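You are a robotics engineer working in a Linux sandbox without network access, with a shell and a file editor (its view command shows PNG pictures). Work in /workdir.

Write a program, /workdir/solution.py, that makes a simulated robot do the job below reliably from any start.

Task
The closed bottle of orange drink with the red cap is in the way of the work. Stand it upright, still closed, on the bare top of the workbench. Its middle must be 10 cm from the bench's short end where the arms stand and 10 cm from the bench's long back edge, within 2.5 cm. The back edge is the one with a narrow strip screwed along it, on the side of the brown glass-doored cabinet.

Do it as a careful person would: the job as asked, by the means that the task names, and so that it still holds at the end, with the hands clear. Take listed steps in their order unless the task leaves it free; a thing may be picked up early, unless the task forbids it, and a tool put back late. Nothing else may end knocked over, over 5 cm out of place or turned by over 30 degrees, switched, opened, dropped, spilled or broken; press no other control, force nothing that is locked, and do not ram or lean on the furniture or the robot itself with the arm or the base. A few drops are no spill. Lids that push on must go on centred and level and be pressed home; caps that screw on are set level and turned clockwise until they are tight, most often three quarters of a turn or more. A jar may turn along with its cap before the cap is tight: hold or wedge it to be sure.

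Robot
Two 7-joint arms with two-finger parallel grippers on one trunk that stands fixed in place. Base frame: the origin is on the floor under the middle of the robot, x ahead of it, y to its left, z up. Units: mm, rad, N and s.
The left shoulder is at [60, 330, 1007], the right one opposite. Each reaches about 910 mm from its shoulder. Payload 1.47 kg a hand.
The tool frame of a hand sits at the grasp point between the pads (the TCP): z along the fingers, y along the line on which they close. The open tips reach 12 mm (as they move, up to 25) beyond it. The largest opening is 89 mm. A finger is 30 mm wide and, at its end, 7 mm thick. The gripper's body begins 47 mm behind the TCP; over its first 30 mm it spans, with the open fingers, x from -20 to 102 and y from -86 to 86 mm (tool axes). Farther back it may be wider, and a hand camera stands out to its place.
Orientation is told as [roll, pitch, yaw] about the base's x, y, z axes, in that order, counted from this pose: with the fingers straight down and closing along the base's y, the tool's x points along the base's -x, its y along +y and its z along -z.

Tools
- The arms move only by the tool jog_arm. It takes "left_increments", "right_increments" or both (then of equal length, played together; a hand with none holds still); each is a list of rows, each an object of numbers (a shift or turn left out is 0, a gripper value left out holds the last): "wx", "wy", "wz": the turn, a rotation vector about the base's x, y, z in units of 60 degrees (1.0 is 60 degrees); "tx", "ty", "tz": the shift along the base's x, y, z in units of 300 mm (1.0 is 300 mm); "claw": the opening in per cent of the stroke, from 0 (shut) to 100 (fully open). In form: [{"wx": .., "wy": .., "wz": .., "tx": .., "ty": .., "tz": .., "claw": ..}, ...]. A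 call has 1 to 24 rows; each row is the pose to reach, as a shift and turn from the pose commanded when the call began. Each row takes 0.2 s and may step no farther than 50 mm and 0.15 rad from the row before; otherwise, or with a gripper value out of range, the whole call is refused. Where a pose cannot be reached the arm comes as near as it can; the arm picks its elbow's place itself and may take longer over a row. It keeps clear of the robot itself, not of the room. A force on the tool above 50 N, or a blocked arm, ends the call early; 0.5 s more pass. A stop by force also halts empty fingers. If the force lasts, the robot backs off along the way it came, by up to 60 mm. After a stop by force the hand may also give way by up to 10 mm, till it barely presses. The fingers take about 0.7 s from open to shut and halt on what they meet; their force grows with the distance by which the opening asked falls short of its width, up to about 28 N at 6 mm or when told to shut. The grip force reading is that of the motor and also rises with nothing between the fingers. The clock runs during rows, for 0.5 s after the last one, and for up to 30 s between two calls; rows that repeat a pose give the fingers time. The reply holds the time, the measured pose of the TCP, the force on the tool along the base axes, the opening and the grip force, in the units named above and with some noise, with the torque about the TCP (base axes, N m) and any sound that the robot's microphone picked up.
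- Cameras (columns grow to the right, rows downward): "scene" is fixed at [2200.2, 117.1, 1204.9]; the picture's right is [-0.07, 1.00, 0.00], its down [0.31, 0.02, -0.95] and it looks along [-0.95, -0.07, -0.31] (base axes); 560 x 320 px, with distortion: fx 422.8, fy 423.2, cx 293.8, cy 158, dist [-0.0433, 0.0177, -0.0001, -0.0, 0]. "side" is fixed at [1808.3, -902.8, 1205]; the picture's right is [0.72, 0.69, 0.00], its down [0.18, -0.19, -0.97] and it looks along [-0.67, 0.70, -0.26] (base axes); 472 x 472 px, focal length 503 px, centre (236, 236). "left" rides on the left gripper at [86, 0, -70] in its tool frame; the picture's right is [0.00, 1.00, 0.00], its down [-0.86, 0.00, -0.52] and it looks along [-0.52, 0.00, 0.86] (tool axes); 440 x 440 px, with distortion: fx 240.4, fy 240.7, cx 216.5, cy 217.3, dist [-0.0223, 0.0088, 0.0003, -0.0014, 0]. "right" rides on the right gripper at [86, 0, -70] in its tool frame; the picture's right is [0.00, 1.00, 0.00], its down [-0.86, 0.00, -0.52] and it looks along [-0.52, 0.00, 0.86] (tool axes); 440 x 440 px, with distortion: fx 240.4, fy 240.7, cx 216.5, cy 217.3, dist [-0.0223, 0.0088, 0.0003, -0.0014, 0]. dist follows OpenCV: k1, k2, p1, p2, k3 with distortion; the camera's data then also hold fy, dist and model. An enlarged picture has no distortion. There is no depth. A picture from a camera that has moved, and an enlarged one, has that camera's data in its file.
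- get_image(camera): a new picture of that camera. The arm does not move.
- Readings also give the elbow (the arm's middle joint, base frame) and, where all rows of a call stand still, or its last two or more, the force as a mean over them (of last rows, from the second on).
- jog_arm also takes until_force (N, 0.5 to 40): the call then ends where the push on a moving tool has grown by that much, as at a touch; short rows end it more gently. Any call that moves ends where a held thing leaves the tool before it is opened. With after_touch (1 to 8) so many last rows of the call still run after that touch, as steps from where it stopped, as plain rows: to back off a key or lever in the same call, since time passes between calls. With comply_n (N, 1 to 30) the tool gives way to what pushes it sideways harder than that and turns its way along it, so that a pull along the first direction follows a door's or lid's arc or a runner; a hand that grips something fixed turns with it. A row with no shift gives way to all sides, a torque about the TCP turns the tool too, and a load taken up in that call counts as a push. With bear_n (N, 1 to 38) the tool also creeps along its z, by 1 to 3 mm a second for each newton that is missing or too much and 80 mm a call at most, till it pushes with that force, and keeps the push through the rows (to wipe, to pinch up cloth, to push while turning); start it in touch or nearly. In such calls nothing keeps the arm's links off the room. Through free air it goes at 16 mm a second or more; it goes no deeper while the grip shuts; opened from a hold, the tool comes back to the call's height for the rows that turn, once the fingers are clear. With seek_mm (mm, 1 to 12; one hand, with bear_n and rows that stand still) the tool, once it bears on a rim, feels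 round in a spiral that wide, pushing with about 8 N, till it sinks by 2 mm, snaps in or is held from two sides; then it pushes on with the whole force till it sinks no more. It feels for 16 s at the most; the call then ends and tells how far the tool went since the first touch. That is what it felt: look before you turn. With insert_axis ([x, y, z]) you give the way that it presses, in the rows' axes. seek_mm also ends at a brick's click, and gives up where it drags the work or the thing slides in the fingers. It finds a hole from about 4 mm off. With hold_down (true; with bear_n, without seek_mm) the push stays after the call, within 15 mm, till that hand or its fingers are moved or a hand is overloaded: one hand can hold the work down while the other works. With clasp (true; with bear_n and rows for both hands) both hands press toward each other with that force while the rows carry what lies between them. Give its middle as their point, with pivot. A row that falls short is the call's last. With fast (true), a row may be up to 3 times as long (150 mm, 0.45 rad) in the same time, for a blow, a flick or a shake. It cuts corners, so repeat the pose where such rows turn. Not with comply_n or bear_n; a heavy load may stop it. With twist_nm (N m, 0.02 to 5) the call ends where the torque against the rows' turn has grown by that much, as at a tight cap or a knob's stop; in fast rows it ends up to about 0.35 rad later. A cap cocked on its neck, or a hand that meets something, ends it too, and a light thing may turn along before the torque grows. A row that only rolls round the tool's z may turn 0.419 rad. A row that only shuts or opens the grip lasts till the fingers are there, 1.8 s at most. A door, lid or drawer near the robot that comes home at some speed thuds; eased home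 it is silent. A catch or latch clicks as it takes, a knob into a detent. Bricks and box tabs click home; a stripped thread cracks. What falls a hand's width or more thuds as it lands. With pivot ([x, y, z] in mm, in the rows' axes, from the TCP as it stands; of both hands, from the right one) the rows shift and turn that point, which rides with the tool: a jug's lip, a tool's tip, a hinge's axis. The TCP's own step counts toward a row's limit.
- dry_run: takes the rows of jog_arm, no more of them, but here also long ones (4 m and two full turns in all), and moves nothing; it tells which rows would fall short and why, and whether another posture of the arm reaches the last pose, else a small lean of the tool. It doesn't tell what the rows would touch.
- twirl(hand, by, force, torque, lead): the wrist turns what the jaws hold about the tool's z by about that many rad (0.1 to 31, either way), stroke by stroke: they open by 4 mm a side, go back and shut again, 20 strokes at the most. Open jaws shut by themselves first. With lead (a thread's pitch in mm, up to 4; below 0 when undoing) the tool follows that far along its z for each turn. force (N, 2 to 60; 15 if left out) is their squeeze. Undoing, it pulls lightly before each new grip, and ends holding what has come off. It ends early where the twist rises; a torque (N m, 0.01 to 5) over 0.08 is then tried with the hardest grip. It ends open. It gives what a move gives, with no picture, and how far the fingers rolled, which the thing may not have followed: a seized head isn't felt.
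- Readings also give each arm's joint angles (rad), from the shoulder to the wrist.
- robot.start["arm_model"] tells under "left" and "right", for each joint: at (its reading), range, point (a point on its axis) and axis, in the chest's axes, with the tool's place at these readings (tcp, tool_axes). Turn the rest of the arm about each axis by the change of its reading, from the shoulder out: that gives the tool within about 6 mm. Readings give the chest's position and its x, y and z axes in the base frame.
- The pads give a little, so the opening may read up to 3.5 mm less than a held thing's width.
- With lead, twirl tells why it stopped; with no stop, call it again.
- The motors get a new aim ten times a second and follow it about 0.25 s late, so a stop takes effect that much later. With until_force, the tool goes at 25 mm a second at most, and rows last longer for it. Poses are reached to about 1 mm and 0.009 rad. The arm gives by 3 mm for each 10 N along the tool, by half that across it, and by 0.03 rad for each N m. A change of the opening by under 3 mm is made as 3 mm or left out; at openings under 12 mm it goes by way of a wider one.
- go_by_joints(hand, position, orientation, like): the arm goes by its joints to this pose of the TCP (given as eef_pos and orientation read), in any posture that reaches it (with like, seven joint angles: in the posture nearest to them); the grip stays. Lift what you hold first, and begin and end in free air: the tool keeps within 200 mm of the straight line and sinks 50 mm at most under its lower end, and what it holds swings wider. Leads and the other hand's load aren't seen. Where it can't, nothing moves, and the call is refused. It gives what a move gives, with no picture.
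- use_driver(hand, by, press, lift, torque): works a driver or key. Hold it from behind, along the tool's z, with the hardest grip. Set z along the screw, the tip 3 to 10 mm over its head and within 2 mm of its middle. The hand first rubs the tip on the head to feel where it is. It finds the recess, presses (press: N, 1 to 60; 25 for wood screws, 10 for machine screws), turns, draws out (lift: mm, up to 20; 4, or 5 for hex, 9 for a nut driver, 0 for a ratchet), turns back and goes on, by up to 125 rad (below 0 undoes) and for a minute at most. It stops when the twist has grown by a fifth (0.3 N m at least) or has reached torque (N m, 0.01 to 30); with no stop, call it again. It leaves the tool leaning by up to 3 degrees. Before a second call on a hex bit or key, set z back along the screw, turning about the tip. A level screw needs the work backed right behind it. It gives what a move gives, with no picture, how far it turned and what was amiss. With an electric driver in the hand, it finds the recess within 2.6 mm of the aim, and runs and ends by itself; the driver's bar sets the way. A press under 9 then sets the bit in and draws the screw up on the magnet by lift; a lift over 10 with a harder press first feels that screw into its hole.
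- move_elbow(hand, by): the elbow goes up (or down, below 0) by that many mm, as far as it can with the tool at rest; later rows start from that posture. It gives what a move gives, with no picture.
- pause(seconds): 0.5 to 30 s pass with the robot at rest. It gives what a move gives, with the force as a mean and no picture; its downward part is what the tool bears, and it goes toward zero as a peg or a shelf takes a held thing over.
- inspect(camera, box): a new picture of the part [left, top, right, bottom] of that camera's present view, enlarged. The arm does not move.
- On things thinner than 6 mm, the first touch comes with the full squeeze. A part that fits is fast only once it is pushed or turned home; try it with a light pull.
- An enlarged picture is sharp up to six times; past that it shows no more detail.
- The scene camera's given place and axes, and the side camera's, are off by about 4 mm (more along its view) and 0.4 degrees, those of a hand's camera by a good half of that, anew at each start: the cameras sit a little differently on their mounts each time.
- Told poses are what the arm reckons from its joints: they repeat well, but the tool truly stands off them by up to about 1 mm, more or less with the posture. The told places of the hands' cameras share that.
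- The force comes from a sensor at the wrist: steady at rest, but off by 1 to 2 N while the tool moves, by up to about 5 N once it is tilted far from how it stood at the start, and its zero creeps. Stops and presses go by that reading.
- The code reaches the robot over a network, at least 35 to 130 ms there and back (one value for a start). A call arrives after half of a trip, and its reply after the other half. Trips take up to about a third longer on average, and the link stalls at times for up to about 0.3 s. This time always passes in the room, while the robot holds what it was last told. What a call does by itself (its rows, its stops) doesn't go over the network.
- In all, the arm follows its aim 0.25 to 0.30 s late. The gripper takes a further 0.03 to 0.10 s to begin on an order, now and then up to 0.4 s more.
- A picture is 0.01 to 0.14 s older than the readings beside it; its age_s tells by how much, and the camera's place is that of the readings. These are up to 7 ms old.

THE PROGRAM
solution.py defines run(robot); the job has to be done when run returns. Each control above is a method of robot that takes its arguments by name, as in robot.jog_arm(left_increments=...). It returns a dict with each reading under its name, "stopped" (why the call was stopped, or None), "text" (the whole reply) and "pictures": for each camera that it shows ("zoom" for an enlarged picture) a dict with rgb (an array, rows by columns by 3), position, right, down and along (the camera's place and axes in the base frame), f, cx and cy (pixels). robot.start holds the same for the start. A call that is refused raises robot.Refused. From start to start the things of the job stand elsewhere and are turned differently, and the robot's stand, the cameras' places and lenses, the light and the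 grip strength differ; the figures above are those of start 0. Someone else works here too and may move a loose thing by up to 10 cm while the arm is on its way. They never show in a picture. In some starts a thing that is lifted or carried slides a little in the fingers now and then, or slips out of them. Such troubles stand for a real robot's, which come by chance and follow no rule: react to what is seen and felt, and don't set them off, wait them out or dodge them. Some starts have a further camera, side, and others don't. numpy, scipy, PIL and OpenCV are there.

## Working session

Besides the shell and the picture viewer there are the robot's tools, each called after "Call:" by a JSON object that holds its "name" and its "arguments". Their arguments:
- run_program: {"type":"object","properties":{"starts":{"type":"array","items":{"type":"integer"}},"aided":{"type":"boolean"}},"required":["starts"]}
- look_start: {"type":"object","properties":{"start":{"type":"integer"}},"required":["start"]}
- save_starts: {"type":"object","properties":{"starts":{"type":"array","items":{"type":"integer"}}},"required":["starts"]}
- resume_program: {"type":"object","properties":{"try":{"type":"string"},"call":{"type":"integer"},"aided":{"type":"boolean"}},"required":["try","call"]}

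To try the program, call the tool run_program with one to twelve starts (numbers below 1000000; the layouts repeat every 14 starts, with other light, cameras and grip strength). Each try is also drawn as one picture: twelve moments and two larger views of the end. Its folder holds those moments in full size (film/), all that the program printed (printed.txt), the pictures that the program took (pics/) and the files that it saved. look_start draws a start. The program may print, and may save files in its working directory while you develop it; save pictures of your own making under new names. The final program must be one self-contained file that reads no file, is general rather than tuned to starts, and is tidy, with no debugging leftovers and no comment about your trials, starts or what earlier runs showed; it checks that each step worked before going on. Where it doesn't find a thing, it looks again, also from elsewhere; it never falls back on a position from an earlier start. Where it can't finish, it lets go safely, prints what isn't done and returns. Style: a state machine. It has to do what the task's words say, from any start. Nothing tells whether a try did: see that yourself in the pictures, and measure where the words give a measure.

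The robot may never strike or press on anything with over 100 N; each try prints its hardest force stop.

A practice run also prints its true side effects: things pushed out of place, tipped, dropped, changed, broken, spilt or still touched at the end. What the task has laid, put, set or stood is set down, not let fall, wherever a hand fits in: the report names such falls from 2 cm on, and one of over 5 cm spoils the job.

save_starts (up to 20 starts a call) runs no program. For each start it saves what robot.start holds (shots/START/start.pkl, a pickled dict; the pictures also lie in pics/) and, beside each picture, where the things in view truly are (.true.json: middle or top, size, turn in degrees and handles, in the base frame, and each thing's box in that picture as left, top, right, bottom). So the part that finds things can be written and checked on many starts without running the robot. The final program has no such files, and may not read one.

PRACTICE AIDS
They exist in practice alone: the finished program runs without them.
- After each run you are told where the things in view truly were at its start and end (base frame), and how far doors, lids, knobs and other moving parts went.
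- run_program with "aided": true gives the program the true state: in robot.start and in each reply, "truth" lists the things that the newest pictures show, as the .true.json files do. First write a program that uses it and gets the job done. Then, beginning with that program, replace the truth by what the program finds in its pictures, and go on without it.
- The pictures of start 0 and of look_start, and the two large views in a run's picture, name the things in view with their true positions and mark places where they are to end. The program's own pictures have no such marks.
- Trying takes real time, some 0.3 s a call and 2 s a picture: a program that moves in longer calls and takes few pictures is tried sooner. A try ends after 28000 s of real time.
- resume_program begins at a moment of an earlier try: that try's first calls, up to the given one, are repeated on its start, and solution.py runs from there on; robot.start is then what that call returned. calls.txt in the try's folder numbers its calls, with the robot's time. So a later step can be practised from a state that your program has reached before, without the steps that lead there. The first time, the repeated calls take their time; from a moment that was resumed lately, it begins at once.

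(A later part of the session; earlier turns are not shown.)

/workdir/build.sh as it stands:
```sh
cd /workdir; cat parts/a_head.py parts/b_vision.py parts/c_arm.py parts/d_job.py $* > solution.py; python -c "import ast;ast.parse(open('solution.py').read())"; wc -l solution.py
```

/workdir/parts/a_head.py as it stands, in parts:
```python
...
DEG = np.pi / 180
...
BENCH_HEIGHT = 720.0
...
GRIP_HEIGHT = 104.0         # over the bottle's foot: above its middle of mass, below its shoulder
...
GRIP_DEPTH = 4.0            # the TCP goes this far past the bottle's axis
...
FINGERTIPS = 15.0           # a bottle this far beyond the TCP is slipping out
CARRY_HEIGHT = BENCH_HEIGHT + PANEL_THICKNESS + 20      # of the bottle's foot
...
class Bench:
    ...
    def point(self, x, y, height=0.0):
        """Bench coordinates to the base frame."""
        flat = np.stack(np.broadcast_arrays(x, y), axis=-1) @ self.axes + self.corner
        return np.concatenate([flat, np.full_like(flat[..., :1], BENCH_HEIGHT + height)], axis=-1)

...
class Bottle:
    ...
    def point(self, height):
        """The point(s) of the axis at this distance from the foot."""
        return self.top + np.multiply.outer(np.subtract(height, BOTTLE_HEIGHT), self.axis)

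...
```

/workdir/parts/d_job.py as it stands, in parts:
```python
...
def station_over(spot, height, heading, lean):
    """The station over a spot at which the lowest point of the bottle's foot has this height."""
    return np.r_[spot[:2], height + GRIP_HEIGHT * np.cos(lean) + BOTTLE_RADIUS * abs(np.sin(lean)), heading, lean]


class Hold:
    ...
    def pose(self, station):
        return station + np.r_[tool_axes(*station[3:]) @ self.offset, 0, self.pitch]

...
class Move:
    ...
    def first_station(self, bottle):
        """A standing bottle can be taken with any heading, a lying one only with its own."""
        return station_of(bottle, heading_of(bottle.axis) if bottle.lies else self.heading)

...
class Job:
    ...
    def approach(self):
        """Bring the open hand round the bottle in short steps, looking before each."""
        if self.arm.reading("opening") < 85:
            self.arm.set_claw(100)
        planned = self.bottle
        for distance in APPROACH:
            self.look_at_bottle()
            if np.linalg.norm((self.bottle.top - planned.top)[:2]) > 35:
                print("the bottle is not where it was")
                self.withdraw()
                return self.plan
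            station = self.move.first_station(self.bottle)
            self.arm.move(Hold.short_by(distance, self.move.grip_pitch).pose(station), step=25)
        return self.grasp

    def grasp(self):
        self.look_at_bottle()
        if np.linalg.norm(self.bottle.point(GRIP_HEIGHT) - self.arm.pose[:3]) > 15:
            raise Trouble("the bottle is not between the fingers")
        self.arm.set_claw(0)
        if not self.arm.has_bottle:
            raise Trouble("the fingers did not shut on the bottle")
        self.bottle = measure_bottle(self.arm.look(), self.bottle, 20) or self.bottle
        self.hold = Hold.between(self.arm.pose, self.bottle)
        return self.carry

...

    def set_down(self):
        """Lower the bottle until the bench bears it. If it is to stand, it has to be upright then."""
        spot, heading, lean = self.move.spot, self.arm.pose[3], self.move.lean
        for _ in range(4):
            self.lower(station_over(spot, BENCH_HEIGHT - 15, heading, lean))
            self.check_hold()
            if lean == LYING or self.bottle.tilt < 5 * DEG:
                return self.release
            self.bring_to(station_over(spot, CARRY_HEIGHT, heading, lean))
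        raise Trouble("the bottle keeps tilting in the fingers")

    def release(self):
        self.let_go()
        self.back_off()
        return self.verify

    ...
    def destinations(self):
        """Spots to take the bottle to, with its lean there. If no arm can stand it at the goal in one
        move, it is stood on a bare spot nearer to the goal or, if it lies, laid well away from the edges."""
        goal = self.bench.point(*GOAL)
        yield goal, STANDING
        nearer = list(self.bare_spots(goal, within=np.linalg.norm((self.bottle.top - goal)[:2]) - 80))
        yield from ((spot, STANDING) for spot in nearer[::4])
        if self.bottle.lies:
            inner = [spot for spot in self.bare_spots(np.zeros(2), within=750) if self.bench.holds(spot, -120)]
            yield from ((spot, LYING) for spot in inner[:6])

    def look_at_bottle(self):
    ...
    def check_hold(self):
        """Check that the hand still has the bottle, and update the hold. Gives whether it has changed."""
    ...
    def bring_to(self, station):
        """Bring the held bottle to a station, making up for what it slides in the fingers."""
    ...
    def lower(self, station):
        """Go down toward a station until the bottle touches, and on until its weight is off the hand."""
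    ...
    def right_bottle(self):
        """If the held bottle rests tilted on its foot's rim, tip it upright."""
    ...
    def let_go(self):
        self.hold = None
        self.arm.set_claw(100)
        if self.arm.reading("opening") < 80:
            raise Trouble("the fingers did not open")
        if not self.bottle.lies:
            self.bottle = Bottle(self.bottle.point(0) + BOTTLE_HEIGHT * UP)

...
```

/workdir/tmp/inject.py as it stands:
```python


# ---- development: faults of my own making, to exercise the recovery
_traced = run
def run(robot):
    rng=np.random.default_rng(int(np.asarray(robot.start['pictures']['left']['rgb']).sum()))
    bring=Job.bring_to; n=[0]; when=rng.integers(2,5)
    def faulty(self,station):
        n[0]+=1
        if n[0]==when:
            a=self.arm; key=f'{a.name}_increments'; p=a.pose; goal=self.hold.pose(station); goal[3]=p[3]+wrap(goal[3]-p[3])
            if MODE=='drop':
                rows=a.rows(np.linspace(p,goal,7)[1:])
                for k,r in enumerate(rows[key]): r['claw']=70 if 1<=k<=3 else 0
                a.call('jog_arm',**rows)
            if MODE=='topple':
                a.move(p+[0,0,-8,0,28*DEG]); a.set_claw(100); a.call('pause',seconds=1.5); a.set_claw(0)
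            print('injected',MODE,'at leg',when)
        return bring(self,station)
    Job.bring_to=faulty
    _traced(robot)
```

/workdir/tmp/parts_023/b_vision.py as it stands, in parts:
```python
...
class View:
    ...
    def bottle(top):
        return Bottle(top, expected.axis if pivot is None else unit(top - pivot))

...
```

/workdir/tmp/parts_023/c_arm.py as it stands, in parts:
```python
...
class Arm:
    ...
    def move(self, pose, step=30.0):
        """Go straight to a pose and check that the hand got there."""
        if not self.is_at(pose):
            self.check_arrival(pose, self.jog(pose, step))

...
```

Call:
{"name": "run_program", "arguments": {"starts": [0,1,2,3,4,5,6,7,9,10,11,12], "aided": true}}

```text
start 0: the program ran to its end; ended at 154 s after 156 calls; force stops 0; side effects: none; picture: runs/025_start0/film.png
truly, at the start (base frame, mm): drink bottle middle [875.0, -82.0, 832.0], turned -66.0 degrees; near bench end top [841.0, 78.0, 720.0], turned -45.0 degrees
truly, at the end (base frame, mm): drink bottle middle [393.0, 37.0, 814.0], turned 34.0 degrees; bottle cap middle [393.0, 37.0, 904.0], turned 34.0 degrees
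injected drop at leg 2
the bottle has slid in the fingers
the bottle has slid in the fingers
the hold has become poor: the bottle is set down here
the bottle has slid in the fingers
trouble: the bottle keeps tilting in the fingers
the bottle has slid in the fingers
the hold has become poor: the bottle is set down here
the bottle has slid in the fingers
done: the bottle stands 98 mm from the back edge and 97 mm from the near end

start 1: the program ran to its end; ended at 82 s after 87 calls; force stops 0; side effects: none; picture: runs/025_start1/film.png
truly, at the start (base frame, mm): drink bottle middle [678.0, -307.0, 832.0], turned 161.0 degrees; near bench end top [877.0, 113.0, 720.0], turned -45.0 degrees; bottle cap middle [678.0, -307.0, 922.0], turned 161.0 degrees
truly, at the end (base frame, mm): drink bottle middle [426.0, 74.0, 814.0], turned -148.0 degrees; near bench end top [877.0, 113.0, 720.0], turned -45.0 degrees; bottle cap middle [426.0, 74.0, 904.0], turned -148.0 degrees
injected drop at leg 2
trouble: the bottle has left its place in the fingers
the bottle has slid in the fingers
the bottle has slid in the fingers
the bottle has slid in the fingers
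done: the bottle stands 100 mm from the back edge and 101 mm from the near end

start 2: the program ran to its end; ended at 118 s after 114 calls; force stops 0; side effects: none; picture: runs/025_start2/film.png
truly, at the start (base frame, mm): drink bottle middle [787.0, -309.0, 832.0], turned 34.0 degrees; near bench end top [841.0, 78.0, 720.0], turned -45.0 degrees; bottle cap middle [787.0, -309.0, 922.0], turned 34.0 degrees
truly, at the end (base frame, mm): drink bottle middle [390.0, 44.0, 814.0], turned 108.0 degrees; near bench end top [841.0, 78.0, 720.0], turned -45.0 degrees; bottle cap middle [390.0, 44.0, 904.0], turned 108.0 degrees
injected drop at leg 2
the bottle has slid in the fingers
the bottle has slid in the fingers
the hold has become poor: the bottle is set down here
done: the bottle stands 99 mm from the back edge and 100 mm from the near end

start 3: the program ran to its end; ended at 132 s after 133 calls; force stops 0; side effects: none; picture: runs/025_start3/film.png
truly, at the start (base frame, mm): drink bottle middle [728.0, -336.0, 832.0], turned 104.0 degrees; near bench end top [841.0, 78.0, 720.0], turned -45.0 degrees; bottle cap middle [728.0, -336.0, 922.0], turned 104.0 degrees; wooden hand plane middle [752.0, 299.0, 755.0], turned -33.0 degrees
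truly, at the end (base frame, mm): drink bottle middle [390.0, 42.0, 814.0], turned 177.0 degrees; near bench end top [841.0, 78.0, 720.0], turned -45.0 degrees; bottle cap middle [390.0, 42.0, 904.0], turned 177.0 degrees
the bottle has slid in the fingers
the bottle has slid in the fingers
injected drop at leg 3
the bottle has slid in the fingers
the bottle has slid in the fingers
the hold has become poor: the bottle is set down here
trouble: the bottle keeps tilting in the fingers
done: the bottle stands 99 mm from the back edge and 96 mm from the near end

start 4: the program ran to its end; ended at 127 s after 132 calls; force stops 0; side effects: none; picture: runs/025_start4/film.png
truly, at the start (base frame, mm): drink bottle middle [742.0, 11.0, 832.0], turned -46.0 degrees; near bench end top [912.0, 148.0, 720.0], turned -45.0 degrees; bottle cap middle [742.0, 11.0, 922.0], turned -46.0 degrees
truly, at the end (base frame, mm): drink bottle middle [460.0, 108.0, 814.0], turned -29.0 degrees; near bench end top [912.0, 148.0, 720.0], turned -45.0 degrees; bottle cap middle [460.0, 108.0, 904.0], turned -29.0 degrees
injected drop at leg 2
the bottle has slid in the fingers
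the bottle has slid in the fingers
trouble: the bottle keeps tilting in the fingers
the bottle has slid in the fingers
done: the bottle stands 99 mm from the back edge and 101 mm from the near end

start 5: the program ran to its end; ended at 81 s after 79 calls; force stops 0; side effects: none; picture: runs/025_start5/film.png
truly, at the start (base frame, mm): drink bottle middle [690.0, -234.0, 832.0], turned -124.0 degrees; near bench end top [912.0, 78.0, 720.0], turned -45.0 degrees; bottle cap middle [690.0, -234.0, 922.0], turned -124.0 degrees
truly, at the end (base frame, mm): drink bottle middle [457.0, 39.0, 814.0], turned -91.0 degrees; near bench end top [912.0, 78.0, 720.0], turned -45.0 degrees; bottle cap middle [457.0, 39.0, 904.0], turned -91.0 degrees
injected drop at leg 2
trouble: the bottle has left its place in the fingers
done: the bottle stands 101 mm from the back edge and 99 mm from the near end

start 6: the program ran to its end; ended at 85 s after 86 calls; force stops 0; side effects: none; picture: runs/025_start6/film.png
truly, at the start (base frame, mm): drink bottle middle [696.0, 469.0, 832.0], turned 33.0 degrees; near bench end top [590.0, 700.0, 720.0], turned 0.0 degrees; bottle cap middle [696.0, 469.0, 922.0], turned 33.0 degrees; wooden hand plane middle [371.0, 793.0, 755.0], turned 12.0 degrees
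truly, at the end (base frame, mm): drink bottle middle [298.0, 347.0, 814.0], turned 43.0 degrees; near bench end top [590.0, 700.0, 720.0], turned 0.0 degrees; bottle cap middle [298.0, 347.0, 904.0], turned 43.0 degrees
injected drop at leg 2
the bottle has slid in the fingers
the bottle has slid in the fingers
the hold has become poor: the bottle is set down here
done: the bottle stands 103 mm from the back edge and 100 mm from the near end

start 7: the program ran to its end; ended at 85 s after 80 calls; force stops 0; side effects: none; picture: runs/025_start7/film.png
truly, at the start (base frame, mm): drink bottle middle [753.0, -276.0, 832.0], turned 140.0 degrees; near bench end top [912.0, 78.0, 720.0], turned -45.0 degrees; bottle cap middle [753.0, -276.0, 922.0], turned 140.0 degrees
truly, at the end (base frame, mm): drink bottle middle [457.0, 41.0, 814.0], turned 179.0 degrees; near bench end top [912.0, 78.0, 720.0], turned -45.0 degrees; bottle cap middle [457.0, 41.0, 904.0], turned 179.0 degrees
injected drop at leg 2
trouble: the bottle has left its place in the fingers
done: the bottle stands 101 mm from the back edge and 105 mm from the near end

start 9: the program ran to its end; ended at 121 s after 127 calls; force stops 0; side effects: none; picture: runs/025_start9/film.png
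truly, at the start (base frame, mm): drink bottle middle [822.0, 70.0, 832.0], turned -93.0 degrees; near bench end top [877.0, 113.0, 720.0], turned -45.0 degrees; wooden hand plane middle [788.0, 334.0, 755.0], turned -33.0 degrees; bottle cap middle [822.0, 70.0, 922.0], turned -93.0 degrees
truly, at the end (base frame, mm): drink bottle middle [423.0, 74.0, 814.0], turned 55.0 degrees; near bench end top [877.0, 113.0, 720.0], turned -45.0 degrees; bottle cap middle [423.0, 74.0, 904.0], turned 55.0 degrees
injected drop at leg 4
trouble: the bottle has left its place in the fingers
trouble: the left hand did not get to its place: it fell short
done: the bottle stands 102 mm from the back edge and 103 mm from the near end

start 10: the program ran to its end; ended at 77 s after 80 calls; force stops 0; side effects: none; picture: runs/025_start10/film.png
truly, at the start (base frame, mm): drink bottle middle [803.0, -215.0, 832.0], turned 53.0 degrees; near bench end top [877.0, 113.0, 720.0], turned -45.0 degrees; bottle cap middle [803.0, -215.0, 922.0], turned 53.0 degrees
truly, at the end (base frame, mm): drink bottle middle [423.0, 71.0, 814.0], turned 93.0 degrees; near bench end top [877.0, 113.0, 720.0], turned -45.0 degrees; bottle cap middle [423.0, 71.0, 904.0], turned 93.0 degrees
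injected drop at leg 4
trouble: the bottle has left its place in the fingers
done: the bottle stands 100 mm from the back edge and 101 mm from the near end

start 11: the program ran to its end; ended at 133 s after 128 calls; force stops 0; side effects: none; picture: runs/025_start11/film.png
truly, at the start (base frame, mm): drink bottle middle [699.0, -154.0, 832.0], turned 128.0 degrees; near bench end top [891.0, -28.0, 720.0], turned -135.0 degrees
truly, at the end (base frame, mm): drink bottle middle [850.0, 423.0, 814.0], turned -174.0 degrees; near bench end top [891.0, -28.0, 720.0], turned -135.0 degrees; bottle cap middle [850.0, 423.0, 904.0], turned -174.0 degrees
injected drop at leg 2
the bottle has slid in the fingers
the bottle has slid in the fingers
the hold has become poor: the bottle is set down here
trouble: the bottle keeps tilting in the fingers
done: the bottle stands 98 mm from the back edge and 100 mm from the near end

start 12: the program ran to its end; ended at 103 s after 98 calls; force stops 0; side effects: none; picture: runs/025_start12/film.png
truly, at the start (base frame, mm): drink bottle middle [753.0, -90.0, 832.0], turned 22.0 degrees; near bench end top [947.0, 114.0, 720.0], turned -45.0 degrees; bottle cap middle [753.0, -90.0, 922.0], turned 22.0 degrees
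truly, at the end (base frame, mm): drink bottle middle [496.0, 74.0, 814.0], turned -1.0 degrees; near bench end top [947.0, 114.0, 720.0], turned -45.0 degrees; bottle cap middle [496.0, 74.0, 904.0], turned -1.0 degrees
injected drop at leg 4
the bottle has slid in the fingers
trouble: the bottle is slipping out of the fingers
done: the bottle stands 103 mm from the back edge and 97 mm from the near end
```

```bash
cd /workdir && f(){ grep -n "" runs/025_start$1/trace.txt | sed -n "/$2/,\$p" | head -$3 | sed 's/ q \[[^]]*\]//; s/stopped in row.*changed by as much.*/TOUCH/' | cut -c1-170; }; echo == 11; f 11 "keeps tilting" 26; echo == 12; f 12 "slipping" 22; echo == 9; grep -n "" runs/025_start9/trace.txt | sed -n "/has left/,/fell short/p" | grep -v "seen\|truth" | cut -c1-200; f 9 "fell short" 30
```

```text
== 11
107:trouble: the bottle keeps tilting in the fingers
108:state: recover
109:     79.7 jog_a l [711. -61. 892.] [ 3. -1.] open 49.7 F [ 0.4  2.6 -3.1] 
110:     80.7 pause l [712. -61. 893.] [ 3. -1.] open 49.7 F [ 0.2  2.7 -2.9] 
111:     82.8 jog_a l [712. -61. 874.] [ 3. -1.] open 49.3 F [ 0.4  2.6 -1.8] TOUCH
112:     83.8 pause l [712. -61. 874.] [ 3. -1.] open 49.3 F [ 0.4  2.6 -3. ] 
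113:     84.9 jog_a l [712. -61. 874.] [ 3. -1.] open 49.3 F [ 0.1  2.8 -1.2] 
114:     86.1 pause l [712. -61. 874.] [ 3. -1.] open 49.7 F [ 0.1  2.8 -0.2] 
115:      truth [712.0, -66.0, 834.0] tilt 11 ahead -0.2 up -40.5 lean -1.4 axis at tcp -1.2 cap [709.0, -48.0, 923.0]
116:      seen  [711.7 -60.  832.5] tilt 7.1
117:     88.0 jog_a l [714. -70. 875.] [ 3. -1.] open 48.2 F [-0.2  4.8  5. ] 
118:      truth [714.0, -73.0, 834.0] tilt 7 ahead -0.3 up -40.8 lean -0.2 axis at tcp -0.4 cap [713.0, -61.0, 924.0]
119:      seen  [714.4 -68.8 832.7] tilt 4.7
120:     90.3 jog_a l [714. -70. 875.] [ 3. -1.] open 88.6 F [0.5 2.4 0.4] 
121:     92.1 jog_a l [618. -76. 868.] [ 2. -1.] open 88.6 F [0.4 2.7 0.6] 
122:     93.9 jog_a l [ 617.  -76. 1028.] [ 3. -1.] open 88.6 F [0.4 2.4 0.7] 
123:state: find_bottle
124:      truth [713.0, -86.0, 832.0] tilt 0 ahead 95.5 up -195.5 lean 0.0 axis at tcp 95.5 cap [713.0, -86.0, 922.0]
125:state: plan
126:     96.0 go_by l [ 571.  -79. 1028.] [-3. 10.] open 88.6 F [0.4 2.5 0.6] 
127:      dry every row is in reach
128:state: approach
129:      truth [713.0, -86.0, 832.0] tilt 0 ahead 142.0 up -195.6 lean 0.0 axis at tcp 142.0 cap [713.0, -86.0, 922.0]
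130:      seen  [722.9 -86.6 821.4] tilt 0.0
131:     99.1 jog_a l [585. -81. 857.] [-3. 10.] open 88.6 F [0.5 2.5 0.4] 
132:      truth [713.0, -86.0, 832.0] tilt 0 ahead 128.5 up -25.0 lean 0.0 axis at tcp 128.5 cap [713.0, -86.0, 922.0]
== 12
65:trouble: the bottle is slipping out of the fingers
66:state: recover
67:     51.5 pause r [565.  30. 863.] [-8. 10.] open 49.5 F [-1.3 -3.9  5.8] 
68:     52.5 jog_a r [566.  29. 863.] [-8. 10.] open 49.2 F [-0.2 -1.2  0.6] TOUCH
69:     53.6 pause r [565.  29. 863.] [-8. 10.] open 49.2 F [-0.1 -1.4  0.5] 
70:     54.7 jog_a r [565.  29. 863.] [-8. 10.] open 49.2 F [-1.3 -1.7  2.6] 
71:     55.8 pause r [565.  29. 863.] [-8. 10.] open 49.2 F [-1.2 -1.7  2.5] 
72:     56.8 jog_a r [566.  29. 863.] [-9. 10.] open 49.2 F [-1.3 -2.4  5.4] 
73:     57.9 pause r [566.  29. 863.] [-9.  9.] open 49.2 F [-1.2 -2.4  5.6] 
74:     58.9 jog_a r [567.  29. 863.] [-9.  9.] open 49.2 F [-1.5 -2.7  7.1] 
75:     60.0 pause r [567.  29. 863.] [-9.  9.] open 49.2 F [-1.3 -2.5  7.1] 
76:     61.1 jog_a r [567.  29. 863.] [-8.  9.] open 49.2 F [-1.2 -3.3  8. ] 
77:      truth [590.0, 25.0, 834.0] tilt 10 ahead 23.2 up -29.0 lean -8.9 axis at tcp 18.6 cap [577.0, 33.0, 923.0]
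78:      seen  [593.3  25.3 829.5] tilt 9.0
79:     62.8 jog_a r [586.  25. 865.] [-8. 18.] open 49.2 F [ 0.1 -2.1  8.3] 
80:      truth [605.0, 22.0, 833.0] tilt 3 ahead 19.1 up -31.8 lean -0.5 axis at tcp 18.8 cap [605.0, 27.0, 923.0]
81:      seen  [607.3  21.8 827.7] tilt 1.4
82:     64.6 jog_a r [586.  25. 865.] [-8. 18.] open 88.8 F [-0.2 -0.1  0.3] 
83:     66.2 jog_a r [522.  33. 879.] [-8. 19.] open 88.8 F [-0.3  0.3 -0.1] 
84:     67.8 jog_a r [ 522.   33. 1027.] [-8. 19.] open 88.8 F [-0.2 -0.3  0. ] 
85:state: find_bottle
86:      truth [605.0, 16.0, 832.0] tilt 0 ahead 84.9 up -194.9 lean 0.0 axis at tcp 84.9 cap [605.0, 16.0, 922.0]
== 9
64:trouble: the bottle has left its place in the fingers
65:state: recover
66:     48.8 jog_a l [587.  73. 862.] [35. 10.] open 88.8 F [-0.6  0.   0. ] q [ 1.3  0.7 -0.5  1.9 -1.4  1.1  2.5] 
67:     50.5 jog_a l [509.  20. 878.] [35. 10.] open 88.8 F [-0.6  0.2  0. ] q [ 1.4  0.6 -0.4  1.9 -1.2  1.3  2.5] 
68:     52.1 jog_a l [ 510.   20. 1027.] [34. 10.] open 88.8 F [-0.4  0.1  0. ] q [ 1.5  0.3 -0.5  2.  -1.3  1.4  2.2] 
69:state: find_bottle
71:     54.7 go_by l [ 562.   28. 1070.] [64. 65.] open 88.8 F [-0.1  0.1  0. ] q [ 1.1  0.5 -0.5  1.2 -0.2  1.6  1.7] 
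73:state: plan
74:     57.8 go_by l [ 539.  197. 1027.] [108. 100.] open 88.8 F [ 0.4 -0.2  0.3] q [ 0.5 -0.  -0.3  1.9  0.2  1.2  2. ] 
75:      dry every row is in reach
76:state: approach
79:     60.0 jog_a l [534. 197. 874.] [102. 100.] open 88.8 F [-0.1 -0.1  0.2] q [ 0.5  0.1 -0.2  2.2  0.3  0.8  1.8] 
82:     61.2 jog_a l [536. 190. 838.] [102. 100.] open 88.8 F [0.1 0.  0.3] q [ 0.4  0.2 -0.1  2.2  0.3  0.7  1.8] 
85:     62.4 jog_a l [538. 183. 795.] [102. 100.] open 88.8 F [0.6 0.  0.3] q [ 0.4  0.3 -0.1  2.2  0.4  0.6  1.7] 
88:     63.8 jog_a l [539. 174. 739.] [102. 100.] open 88.8 F [0.  0.2 0.4] q [ 0.3  0.5 -0.1  2.2  0.4  0.5  1.7] 
89:state: grasp
92:     65.8 jog_a l [539. 174. 746.] [102. 100.] open 47.2 F [-2.8  0.8  9.5] q [ 0.3  0.5 -0.1  2.2  0.4  0.5  1.7] 
95:state: carry
96:     67.1 jog_a l [539. 175. 779.] [102.  99.] open 46.7 F [ 0.1 -0.2 -4. ] q [ 0.4  0.4 -0.1  2.2  0.3  0.6  1.8] 
99:trouble: the left hand did not get to its place: it fell short
99:trouble: the left hand did not get to its place: it fell short
100:state: recover
101:     68.3 jog_a l [543. 194. 784.] [102.  99.] open 46.7 F [ 0.  -0.3 -3.7] 
102:     69.3 pause l [543. 194. 785.] [102.  99.] open 46.7 F [ 0.2 -0.2 -3.8] 
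103:     72.3 jog_a l [544. 194. 747.] [102.  99.] open 46.7 F [ 0.2  0.  -2.5] TOUCH
104:     73.4 pause l [544. 194. 747.] [102.  99.] open 46.7 F [ 0.1 -0.3 -2.8] 
105:     74.4 jog_a l [544. 194. 746.] [102.  99.] open 46.7 F [-0.3  0.3 -1.4] 
106:     75.5 pause l [544. 194. 746.] [102.  99.] open 46.7 F [-0.1  0.7 -1.4] 
107:     76.6 jog_a l [543. 194. 746.] [102.  99.] open 46.7 F [-0.3  0.8 -0.7] 
108:     77.7 pause l [543. 194. 746.] [102.  99.] open 46.7 F [ 0.1  0.4 -0.8] 
109:      truth [545.0, 188.0, 749.0] tilt 90 ahead -6.1 up 2.9 lean 89.7 axis at tcp -35.1 cap [526.0, 276.0, 749.0]
110:      seen  [545.4 183.8 748.6] tilt 90.7
111:     79.0 jog_a l [544. 194. 745.] [102.  99.] open 88.8 F [ 0.3 -0.1  0. ] 
112:     80.7 jog_a l [540. 208. 838.] [102.  99.] open 88.8 F [ 0.  -0.2  0.1] 
113:     82.7 jog_a l [ 540.  209. 1027.] [102.  99.] open 88.8 F [ 0.3 -0.2 -0.1] 
114:state: find_bottle
115:      truth [545.0, 188.0, 748.0] tilt 90 ahead -21.3 up -278.6 lean 89.6 axis at tcp 2764.6 cap [527.0, 276.0, 748.0]
116:state: plan
117:     84.9 go_by l [ 544.  220. 1027.] [108. 100.] open 88.8 F [ 0.3 -0.3  0.1] 
118:      dry every row is in reach
119:state: approach
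120:      truth [545.0, 188.0, 748.0] tilt 90 ahead -30.5 up -279.0 lean 83.4 axis at tcp 2740.8 cap [527.0, 276.0, 748.0]
121:      seen  [537.  180.7 736.6] tilt 90.0
122:     87.1 jog_a l [534. 215. 877.] [ 96. 100.] open 88.8 F [ 0.3 -0.2  0.2] 
123:      truth [545.0, 188.0, 748.0] tilt 90 ahead -28.2 up -128.7 lean 84.3 axis at tcp 1252.4 cap [527.0, 276.0, 748.0]
124:      seen  [545.6 182.9 745.3] tilt 91.1
125:     88.3 jog_a l [540. 212. 840.] [102. 101.] open 88.8 F [0.3 0.1 0.3] 
126:      truth [545.0, 188.0, 748.0] tilt 90 ahead -24.4 up -91.6 lean 89.9 axis at tcp 891.6 cap [527.0, 276.0, 748.0]
127:      seen  [546.1 182.8 743.1] tilt 90.0
128:     89.5 jog_a l [542. 202. 793.] [102. 100.] open 88.8 F [0.4 0.3 0.5] 
```

```bash
cd /workdir && python - <<'E'
def sub(path, old, new):
    s=open(path).read(); assert s.count(old)==1,(path,old,s.count(old)); open(path,'w').write(s.replace(old,new))
d='parts/d_job.py'
s=open(d).read()
i,j=s.index('    def set_down'),s.index('    def release')
s=s[:i]+'''    def set_down(self):
        """Lower the bottle until the bench bears it. If it has slid on the way, lift it and aim once more."""
        spot, heading, lean = self.move.spot, self.arm.pose[3], self.move.lean
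        self.lower(station_over(spot, BENCH_HEIGHT - 15, heading, lean))
        if self.check_hold() and abs(self.hold.station(self.arm.pose)[4] - lean) > 5 * DEG:
            self.bring_to(station_over(spot, CARRY_HEIGHT, heading, lean))
            self.lower(station_over(spot, BENCH_HEIGHT - 15, heading, lean))
        return self.release

'''+s[j:]
open(d,'w').write(s)
sub(d,'''    def release(self):
        self.let_go()
''','''    def release(self):
        self.right_bottle()
        self.let_go()
''')
sub(d,'''            station = self.move.first_station(self.bottle)
''','''            if self.bottle.lies:
                distance = max(distance, GRIP_DEPTH)        # so that the fingertips stay off the bench
            station = self.move.first_station(self.bottle)
''')
sub(d,'''        if np.linalg.norm(self.bottle.point(GRIP_HEIGHT) - self.arm.pose[:3]) > 15:''','''        if np.linalg.norm(self.bottle.point(GRIP_HEIGHT) - self.arm.pose[:3]) > FINGERTIPS:''')
E
mk(){ (cat tmp/trace.py; printf "\nMODE='$1'\n"; cat tmp/inject.py) > tmp/x.py; sh build.sh tmp/x.py; }; mk topple
```

```text
1095 solution.py
```

Call:
{"name": "run_program", "arguments": {"starts": [0,1,2,3,4,5,6,7,9,10,11,12], "aided": true}}

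```text
start 0: the program ran to its end; ended at 69 s after 80 calls; force stops 0; side effects: drink tipped; drink was dropped, not set down; picture: runs/026_start0/film.png
truly, at the start (base frame, mm): drink bottle middle [875.0, -82.0, 832.0], turned -66.0 degrees; near bench end top [841.0, 78.0, 720.0], turned -45.0 degrees
truly, at the end (base frame, mm): drink bottle middle [902.0, 4.0, 766.0], turned 131.0 degrees; near bench end top [841.0, 78.0, 720.0], turned -45.0 degrees; large laminated panel middle [920.0, -121.0, 729.0], turned 15.0 degrees; flat file middle [1049.0, -249.0, 745.0], turned 21.0 degrees; bottle cap middle [969.0, 64.0, 766.0], turned 131.0 degrees
the bottle has slid in the fingers
the bottle has slid in the fingers
the bottle has slid in the fingers
injected topple at leg 2
trouble: the bottle has left its place in the fingers
trouble: no arm can take the bottle toward its place
trouble: no arm can take the bottle toward its place
trouble: no arm can take the bottle toward its place
trouble: no arm can take the bottle toward its place
trouble: no arm can take the bottle toward its place
trouble: no arm can take the bottle toward its place
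trouble: no arm can take the bottle toward its place
not done: the bottle has not been stood in its place (no arm can take the bottle toward its place)

start 1: the program ran to its end; ended at 260 s after 210 calls; force stops 0; side effects: drink tipped; picture: runs/026_start1/film.png
truly, at the start (base frame, mm): drink bottle middle [678.0, -307.0, 832.0], turned 161.0 degrees; near bench end top [877.0, 113.0, 720.0], turned -45.0 degrees; bottle cap middle [678.0, -307.0, 922.0], turned 161.0 degrees
truly, at the end (base frame, mm): drink bottle middle [510.0, 109.0, 748.0], turned -84.0 degrees; near bench end top [877.0, 113.0, 720.0], turned -45.0 degrees; bottle cap middle [600.0, 117.0, 748.0], turned -84.0 degrees; wooden hand plane middle [788.0, 334.0, 755.0], turned -33.0 degrees
the bottle has slid in the fingers
injected topple at leg 2
trouble: the bottle has left its place in the fingers
trouble: the bottle is not in view
trouble: the bottle is not in view
the bottle has slid in the fingers
the bottle has slid in the fingers
the hold has become poor: the bottle is set down here
trouble: the bottle is not in view
the bottle has slid in the fingers
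the bottle has slid in the fingers
the bottle has slid in the fingers
the bottle has slid in the fingers
the bottle has slid in the fingers
trouble: the left hand did not get to its place: it fell short
trouble: the left hand did not get to its place: it fell short
trouble: the left hand did not get to its place: it fell short
trouble: the left hand did not get to its place: it fell short
trouble: the left hand did not get to its place: it fell short
not done: the bottle has not been stood in its place (the left hand did not get to its place: it fell short)

start 2: the program ran to its end; ended at 248 s after 76 calls; force stops 0; side effects: drink tipped; drink was dropped, not set down; picture: runs/026_start2/film.png
truly, at the start (base frame, mm): drink bottle middle [787.0, -309.0, 832.0], turned 34.0 degrees; near bench end top [841.0, 78.0, 720.0], turned -45.0 degrees; bottle cap middle [787.0, -309.0, 922.0], turned 34.0 degrees
truly, at the end (base frame, mm): drink bottle middle [843.0, -261.0, 766.0], turned -49.0 degrees; near bench end top [841.0, 78.0, 720.0], turned -45.0 degrees; bottle cap middle [910.0, -201.0, 766.0], turned -49.0 degrees; flat file middle [1049.0, -249.0, 745.0], turned 21.0 degrees; large laminated panel middle [920.0, -121.0, 729.0], turned 15.0 degrees
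the bottle has slid in the fingers
injected topple at leg 2
trouble: the bottle has left its place in the fingers
trouble: no arm can take the bottle toward its place
trouble: no arm can take the bottle toward its place
trouble: no arm can take the bottle toward its place
trouble: no arm can take the bottle toward its place
trouble: no arm can take the bottle toward its place
trouble: no arm can take the bottle toward its place
trouble: no arm can take the bottle toward its place
not done: the bottle has not been stood in its place (no arm can take the bottle toward its place)

start 3: the program ran to its end; ended at 159 s after 137 calls; force stops 0; side effects: none; picture: runs/026_start3/film.png
truly, at the start (base frame, mm): drink bottle middle [728.0, -336.0, 832.0], turned 104.0 degrees; near bench end top [841.0, 78.0, 720.0], turned -45.0 degrees; bottle cap middle [728.0, -336.0, 922.0], turned 104.0 degrees; wooden hand plane middle [752.0, 299.0, 755.0], turned -33.0 degrees
truly, at the end (base frame, mm): drink bottle middle [389.0, 41.0, 814.0], turned 79.0 degrees; near bench end top [841.0, 78.0, 720.0], turned -45.0 degrees; bottle cap middle [389.0, 41.0, 904.0], turned 79.0 degrees
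injected topple at leg 3
trouble: the bottle has left its place in the fingers
done: the bottle stands 99 mm from the back edge and 99 mm from the near end

start 4: the program ran to its end; ended at 147 s after 103 calls; force stops 0; side effects: drink tipped; picture: runs/026_start4/film.png
truly, at the start (base frame, mm): drink bottle middle [742.0, 11.0, 832.0], turned -46.0 degrees; near bench end top [912.0, 148.0, 720.0], turned -45.0 degrees; bottle cap middle [742.0, 11.0, 922.0], turned -46.0 degrees
truly, at the end (base frame, mm): drink bottle middle [783.0, 104.0, 766.0], turned 107.0 degrees; near bench end top [912.0, 148.0, 720.0], turned -45.0 degrees; bottle cap middle [869.0, 133.0, 766.0], turned 107.0 degrees; wooden hand plane middle [823.0, 369.0, 755.0], turned -33.0 degrees; large laminated panel middle [991.0, -51.0, 729.0], turned 15.0 degrees
injected topple at leg 2
trouble: the bottle has left its place in the fingers
trouble: no arm can take the bottle toward its place
the bottle has slid in the fingers
trouble: the left hand did not get to its place: it fell short
trouble: the left hand did not get to its place: it fell short
trouble: the left hand did not get to its place: it fell short
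trouble: the left hand did not get to its place: it fell short
trouble: the left hand did not get to its place: it fell short
trouble: the left hand did not get to its place: it fell short
trouble: the left hand did not get to its place: it fell short
not done: the bottle has not been stood in its place (the left hand did not get to its place: it fell short)

start 5: the program ran to its end; ended at 152 s after 141 calls; force stops 0; side effects: none; picture: runs/026_start5/film.png
truly, at the start (base frame, mm): drink bottle middle [690.0, -234.0, 832.0], turned -124.0 degrees; near bench end top [912.0, 78.0, 720.0], turned -45.0 degrees; bottle cap middle [690.0, -234.0, 922.0], turned -124.0 degrees
truly, at the end (base frame, mm): drink bottle middle [459.0, 38.0, 814.0], turned -81.0 degrees; near bench end top [912.0, 78.0, 720.0], turned -45.0 degrees; bottle cap middle [459.0, 38.0, 904.0], turned -81.0 degrees
injected topple at leg 2
trouble: the bottle has left its place in the fingers
trouble: the bottle is not in view
done: the bottle stands 102 mm from the back edge and 96 mm from the near end

start 6: the program ran to its end; ended at 138 s after 136 calls; force stops 0; side effects: none; picture: runs/026_start6/film.png
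truly, at the start (base frame, mm): drink bottle middle [696.0, 469.0, 832.0], turned 33.0 degrees; near bench end top [590.0, 700.0, 720.0], turned 0.0 degrees; bottle cap middle [696.0, 469.0, 922.0], turned 33.0 degrees; wooden hand plane middle [371.0, 793.0, 755.0], turned 12.0 degrees
truly, at the end (base frame, mm): drink bottle middle [298.0, 354.0, 814.0], turned 48.0 degrees; near bench end top [590.0, 700.0, 720.0], turned 0.0 degrees; bottle cap middle [298.0, 354.0, 904.0], turned 49.0 degrees
injected topple at leg 2
trouble: the bottle has left its place in the fingers
the bottle has slid in the fingers
the bottle has slid in the fingers
done: the bottle stands 103 mm from the back edge and 106 mm from the near end

start 7: the program ran to its end; ended at 216 s after 75 calls; force stops 0; side effects: drink tipped; drink was dropped, not set down; picture: runs/026_start7/film.png
truly, at the start (base frame, mm): drink bottle middle [753.0, -276.0, 832.0], turned 140.0 degrees; near bench end top [912.0, 78.0, 720.0], turned -45.0 degrees; bottle cap middle [753.0, -276.0, 922.0], turned 140.0 degrees
truly, at the end (base frame, mm): drink bottle middle [846.0, -312.0, 766.0], turned 31.0 degrees; near bench end top [912.0, 78.0, 720.0], turned -45.0 degrees; bottle cap middle [893.0, -390.0, 766.0], turned 31.0 degrees
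injected topple at leg 2
trouble: the bottle has left its place in the fingers
trouble: no arm can take the bottle toward its place
trouble: no arm can take the bottle toward its place
trouble: no arm can take the bottle toward its place
trouble: no arm can take the bottle toward its place
trouble: no arm can take the bottle toward its place
trouble: no arm can take the bottle toward its place
trouble: no arm can take the bottle toward its place
not done: the bottle has not been stood in its place (no arm can take the bottle toward its place)

start 9: the program ran to its end; ended at 136 s after 144 calls; force stops 0; side effects: drink tipped; picture: runs/026_start9/film.png
truly, at the start (base frame, mm): drink bottle middle [822.0, 70.0, 832.0], turned -93.0 degrees; near bench end top [877.0, 113.0, 720.0], turned -45.0 degrees; wooden hand plane middle [788.0, 334.0, 755.0], turned -33.0 degrees; bottle cap middle [822.0, 70.0, 922.0], turned -93.0 degrees
truly, at the end (base frame, mm): drink bottle middle [510.0, 104.0, 748.0], turned -40.0 degrees; bottle cap middle [569.0, 173.0, 748.0], turned -40.0 degrees; wooden hand plane middle [788.0, 334.0, 755.0], turned -33.0 degrees
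the bottle has slid in the fingers
the bottle has slid in the fingers
injected topple at leg 4
trouble: the bottle has left its place in the fingers
the bottle has slid in the fingers
the bottle has slid in the fingers
the bottle has slid in the fingers
the bottle has slid in the fingers
trouble: the bottle is not in view
trouble: the bottle is not in view
trouble: the bottle is not in view
trouble: the bottle is not in view
trouble: the bottle is not in view
trouble: the bottle is not in view
not done: the bottle has not been stood in its place (the bottle is not in view)

start 10: the program ran to its end; ended at 166 s after 139 calls; force stops 0; side effects: none; picture: runs/026_start10/film.png
truly, at the start (base frame, mm): drink bottle middle [803.0, -215.0, 832.0], turned 53.0 degrees; near bench end top [877.0, 113.0, 720.0], turned -45.0 degrees; bottle cap middle [803.0, -215.0, 922.0], turned 53.0 degrees
truly, at the end (base frame, mm): drink bottle middle [424.0, 71.0, 814.0], turned 55.0 degrees; near bench end top [877.0, 113.0, 720.0], turned -45.0 degrees; bottle cap middle [424.0, 71.0, 904.0], turned 55.0 degrees
injected topple at leg 4
trouble: the bottle has left its place in the fingers
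done: the bottle stands 104 mm from the back edge and 101 mm from the near end

start 11: the program ran to its end; ended at 134 s after 130 calls; force stops 0; side effects: drink tipped; picture: runs/026_start11/film.png
truly, at the start (base frame, mm): drink bottle middle [699.0, -154.0, 832.0], turned 128.0 degrees; near bench end top [891.0, -28.0, 720.0], turned -135.0 degrees
truly, at the end (base frame, mm): drink bottle middle [505.0, 14.0, 766.0], turned 128.0 degrees; near bench end top [891.0, -28.0, 720.0], turned -135.0 degrees; bottle cap middle [577.0, 70.0, 766.0], turned 128.0 degrees; flat file middle [564.0, -236.0, 745.0], turned -69.0 degrees; large laminated panel middle [692.0, -107.0, 729.0], turned -75.0 degrees
injected topple at leg 2
trouble: the bottle has left its place in the fingers
trouble: the bottle is not in view
trouble: the bottle is not in view
trouble: the bottle is not in view
trouble: the bottle is not in view
trouble: the bottle is not in view
trouble: the bottle is not in view
not done: the bottle has not been stood in its place (the bottle is not in view)

start 12: the program ran to its end; ended at 265 s after 209 calls; force stops 0; side effects: drink tipped; picture: runs/026_start12/film.png
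truly, at the start (base frame, mm): drink bottle middle [753.0, -90.0, 832.0], turned 22.0 degrees; near bench end top [947.0, 114.0, 720.0], turned -45.0 degrees; bottle cap middle [753.0, -90.0, 922.0], turned 22.0 degrees
truly, at the end (base frame, mm): drink bottle middle [638.0, 4.0, 766.0], turned 44.0 degrees; near bench end top [947.0, 114.0, 720.0], turned -45.0 degrees; bottle cap middle [700.0, -61.0, 766.0], turned 44.0 degrees
the bottle has slid in the fingers
injected topple at leg 4
trouble: the bottle has left its place in the fingers
trouble: the bottle is not in view
trouble: the bottle is not in view
trouble: the bottle is not in view
the bottle has slid in the fingers
the bottle has slid in the fingers
trouble: the bottle is not in view
the bottle has slid in the fingers
not done: the bottle has not been stood in its place (the bottle is not in view)
```

```bash
cd /workdir && g(){ grep -n "" runs/026_start$1/trace.txt | sed 's/stopped in row.*changed by as much.*/TOUCH/; s/ ahead.*cap/ cap/; s/ F \[[^]]*\]//' | cut -c1-150; }; echo == 4; g 4 | grep -B14 -A8 -m1 "fell short"; echo == 1; g 1 | grep -B8 -A5 -m1 "fell short";  for s in 1 9 11 12; do echo == $s; g $s | grep -B5 -m3 "not in view"; done
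```

```text
== 4
97:state: grasp
98:      truth [787.0, 98.0, 766.0] tilt 90 cap [871.0, 131.0, 766.0]
99:      seen  [787.4  98.2 758.7] tilt 89.7
100:    120.4 jog_a l [794. 105. 764.] [19. 70.] open 47.4 q [ 0.4  1.2 -0.1  0.9 -0.1  0.8  0.8] 
101:      truth [786.0, 103.0, 766.0] tilt 90 cap [872.0, 132.0, 766.0]
102:      seen  [788.6  98.8 759.7] tilt 89.7
103:state: carry
104:    122.2 jog_a l [794. 106. 789.] [18. 70.] open 46.6 q [ 0.4  1.1 -0.1  0.9 -0.1  0.8  0.8] 
105:      truth [785.0, 103.0, 784.0] tilt 78 cap [869.0, 132.0, 803.0]
106:      seen  [785.9 103.9 777.5] tilt 77.0
107:the bottle has slid in the fingers
108:    123.6 jog_a l [795. 107. 793.] [18. 77.] open 46.6 q [ 0.3  1.4 -0.1  0.4 -0.1  1.2  0.7] 
109:      truth [785.0, 103.0, 790.0] tilt 85 cap [870.0, 132.0, 797.0]
110:      seen  [785.6 103.6 782.7] tilt 84.1
111:trouble: the left hand did not get to its place: it fell short
112:state: recover
113:    124.5 jog_a l [794. 106. 794.] [18. 77.] open 46.6 q [ 0.3  1.4 -0.1  0.4 -0.1  1.2  0.7] 
114:    125.5 pause l [794. 106. 794.] [18. 77.] open 46.6 q [ 0.3  1.4 -0.1  0.4 -0.1  1.2  0.7] 
115:    127.3 jog_a l [794. 107. 776.] [18. 78.] open 47.4 q [ 0.3  1.4 -0.1  0.4 -0.1  1.2  0.7] TOUCH
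116:    128.3 pause l [794. 106. 777.] [18. 77.] open 47.4 q [ 0.3  1.4 -0.1  0.4 -0.1  1.2  0.7] 
117:    129.4 jog_a l [793. 106. 775.] [18. 78.] open 47.4 q [ 0.4  1.4 -0.1  0.4 -0.   1.2  0.7] 
118:    130.4 pause l [794. 106. 775.] [18. 78.] open 47.4 q [ 0.4  1.4 -0.1  0.4 -0.   1.2  0.7] 
119:    131.9 jog_a l [793. 107. 775.] [18. 78.] open 47.4 q [ 0.3  1.4 -0.1  0.3 -0.   1.2  0.7] 
== 1
305:      truth [510.0, 109.0, 748.0] tilt 90 cap [600.0, 117.0, 748.0]
306:      seen  [509.1 109.6 751.5] tilt 94.6
307:    249.4 jog_a l [533. 111. 753.] [  5. 120.] open 88.6 q [0.3 0.8 0.  1.4 0.2 1.3 0.3] 
308:    251.0 jog_a l [575. 115. 828.] [  5. 120.] open 88.6 q [0.3 0.9 0.  1.1 0.2 1.6 0.4] 
309:state: verify
310:      truth [510.0, 109.0, 748.0] tilt 90 cap [600.0, 117.0, 748.0]
311:      seen  [507.8 110.9 747.7] tilt 93.3
312:    253.3 jog_a l [ 574.  115. 1004.] [  5. 120.] open 88.6 q [0.3 1.  0.1 0.4 0.1 2.2 0.5] 
313:trouble: the left hand did not get to its place: it fell short
314:state: recover
315:    254.0 jog_a l [ 574.  115. 1004.] [  5. 120.] open 88.6 q [0.3 1.  0.1 0.4 0.1 2.2 0.5] 
316:    254.8 jog_a l [ 573.  116. 1007.] [  5. 120.] open 88.6 q [0.3 1.  0.1 0.3 0.1 2.2 0.5] 
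317:trouble: the left hand did not get to its place: it fell short
318:state: recover
== 1
74:     78.3 go_by r [ 709. -327. 1028.] [-66.  70.] open 88.9 q [ 0.1  0.5  0.1  1.2 -0.4  1.3  1.4] 
75:      dry every row is in reach
76:state: approach
77:      truth [719.0, -363.0, 766.0] tilt 90 cap [757.0, -446.0, 765.0]
78:      seen  [ 724.9 -368.6  725.4] tilt 90.0
79:trouble: the bottle is not in view
--
85:    102.9 go_by r [ 705. -324. 1027.] [-66.  70.] open 88.9 q [ 0.1  0.5  0.1  1.2 -0.4  1.3  1.4] 
86:      dry every row is in reach
87:state: approach
88:      truth [719.0, -363.0, 766.0] tilt 90 cap [757.0, -446.0, 765.0]
89:      seen  [ 725.7 -369.8  721.1] tilt 90.0
90:trouble: the bottle is not in view
--
233:    209.5 go_by l [ 337.   -7. 1026.] [25. 10.] open 88.9 q [ 1.8  0.1 -0.3  2.2 -1.2  1.7  2.3] 
234:      dry every row is in reach
235:state: approach
236:      truth [324.0, -23.0, 981.0] tilt 6 cap [315.0, -23.0, 1071.0]
237:      seen  None
238:trouble: the bottle is not in view
== 9
154:    116.5 go_by l [ 534.  129. 1027.] [ 49. 101.] open 88.3 q [ 0.5  0.2 -0.2  1.6  0.2  1.4  1.1] 
155:      dry every row is in reach
156:state: approach
157:      truth [510.0, 104.0, 748.0] tilt 90 cap [569.0, 173.0, 748.0]
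158:      seen  [495.1  97.7 659.1] tilt 90.0
159:trouble: the bottle is not in view
--
165:    119.9 go_by l [ 527.  132. 1027.] [ 42. 100.] open 88.3 q [ 0.5  0.2 -0.2  1.7  0.2  1.4  1. ] 
166:      dry every row is in reach
167:state: approach
168:      truth [510.0, 104.0, 748.0] tilt 90 cap [569.0, 173.0, 748.0]
169:      seen  None
170:trouble: the bottle is not in view
--
176:    123.3 go_by l [ 527.  133. 1027.] [ 42. 100.] open 88.3 q [ 0.5  0.2 -0.2  1.7  0.2  1.4  1. ] 
177:      dry every row is in reach
178:state: approach
179:      truth [510.0, 104.0, 748.0] tilt 90 cap [569.0, 173.0, 748.0]
180:      seen  None
181:trouble: the bottle is not in view
== 11
128:    114.0 go_by l [ 533.   39. 1028.] [ 36. 100.] open 88.9 q [ 0.9  0.4 -0.5  1.4  0.3  1.5  1. ] 
129:      dry every row is in reach
130:state: approach
131:      truth [505.0, 14.0, 766.0] tilt 90 cap [577.0, 70.0, 766.0]
132:      seen  [497.2   6.5 680.2] tilt 90.0
133:trouble: the bottle is not in view
--
139:    118.3 go_by l [ 534.   38. 1027.] [ 36. 100.] open 88.9 q [ 0.9  0.4 -0.5  1.4  0.3  1.5  1. ] 
140:      dry every row is in reach
141:state: approach
142:      truth [505.0, 14.0, 766.0] tilt 90 cap [577.0, 70.0, 766.0]
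143:      seen  [497.1   6.7 679.1] tilt 90.0
144:trouble: the bottle is not in view
--
150:    121.9 go_by l [ 534.   38. 1027.] [ 36. 100.] open 88.9 q [ 0.9  0.4 -0.5  1.4  0.3  1.5  1. ] 
151:      dry every row is in reach
152:state: approach
153:      truth [505.0, 14.0, 766.0] tilt 90 cap [577.0, 70.0, 766.0]
154:      seen  [497.1   6.7 679.1] tilt 90.0
155:trouble: the bottle is not in view
== 12
84:     84.0 go_by r [ 660.  -25. 1026.] [-18.  70.] open 88.5 q [ 0.7  0.5 -0.2  1.2 -0.2  1.1  0.9] 
85:      dry every row is in reach
86:state: approach
87:      truth [695.0, -32.0, 766.0] tilt 90 cap [781.0, -61.0, 766.0]
88:      seen  [701.4 -34.9 719.1] tilt 90.0
89:trouble: the bottle is not in view
--
98:    100.7 go_by r [ 657.  -17. 1026.] [-18.  70.] open 88.5 q [ 0.7  0.5 -0.1  1.2 -0.2  1.2  0.9] 
99:      dry every row is in reach
100:state: approach
101:      truth [695.0, -32.0, 766.0] tilt 90 cap [781.0, -61.0, 766.0]
102:      seen  [703.3 -35.3 714.2] tilt 90.0
103:trouble: the bottle is not in view
--
112:    118.5 go_by r [ 656.  -20. 1028.] [-18.  70.] open 88.5 q [ 0.7  0.5 -0.2  1.2 -0.2  1.2  0.9] 
113:      dry every row is in reach
114:state: approach
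115:      truth [695.0, -32.0, 766.0] tilt 90 cap [781.0, -61.0, 766.0]
116:      seen  [701.  -35.1 725.3] tilt 90.0
117:trouble: the bottle is not in view
```

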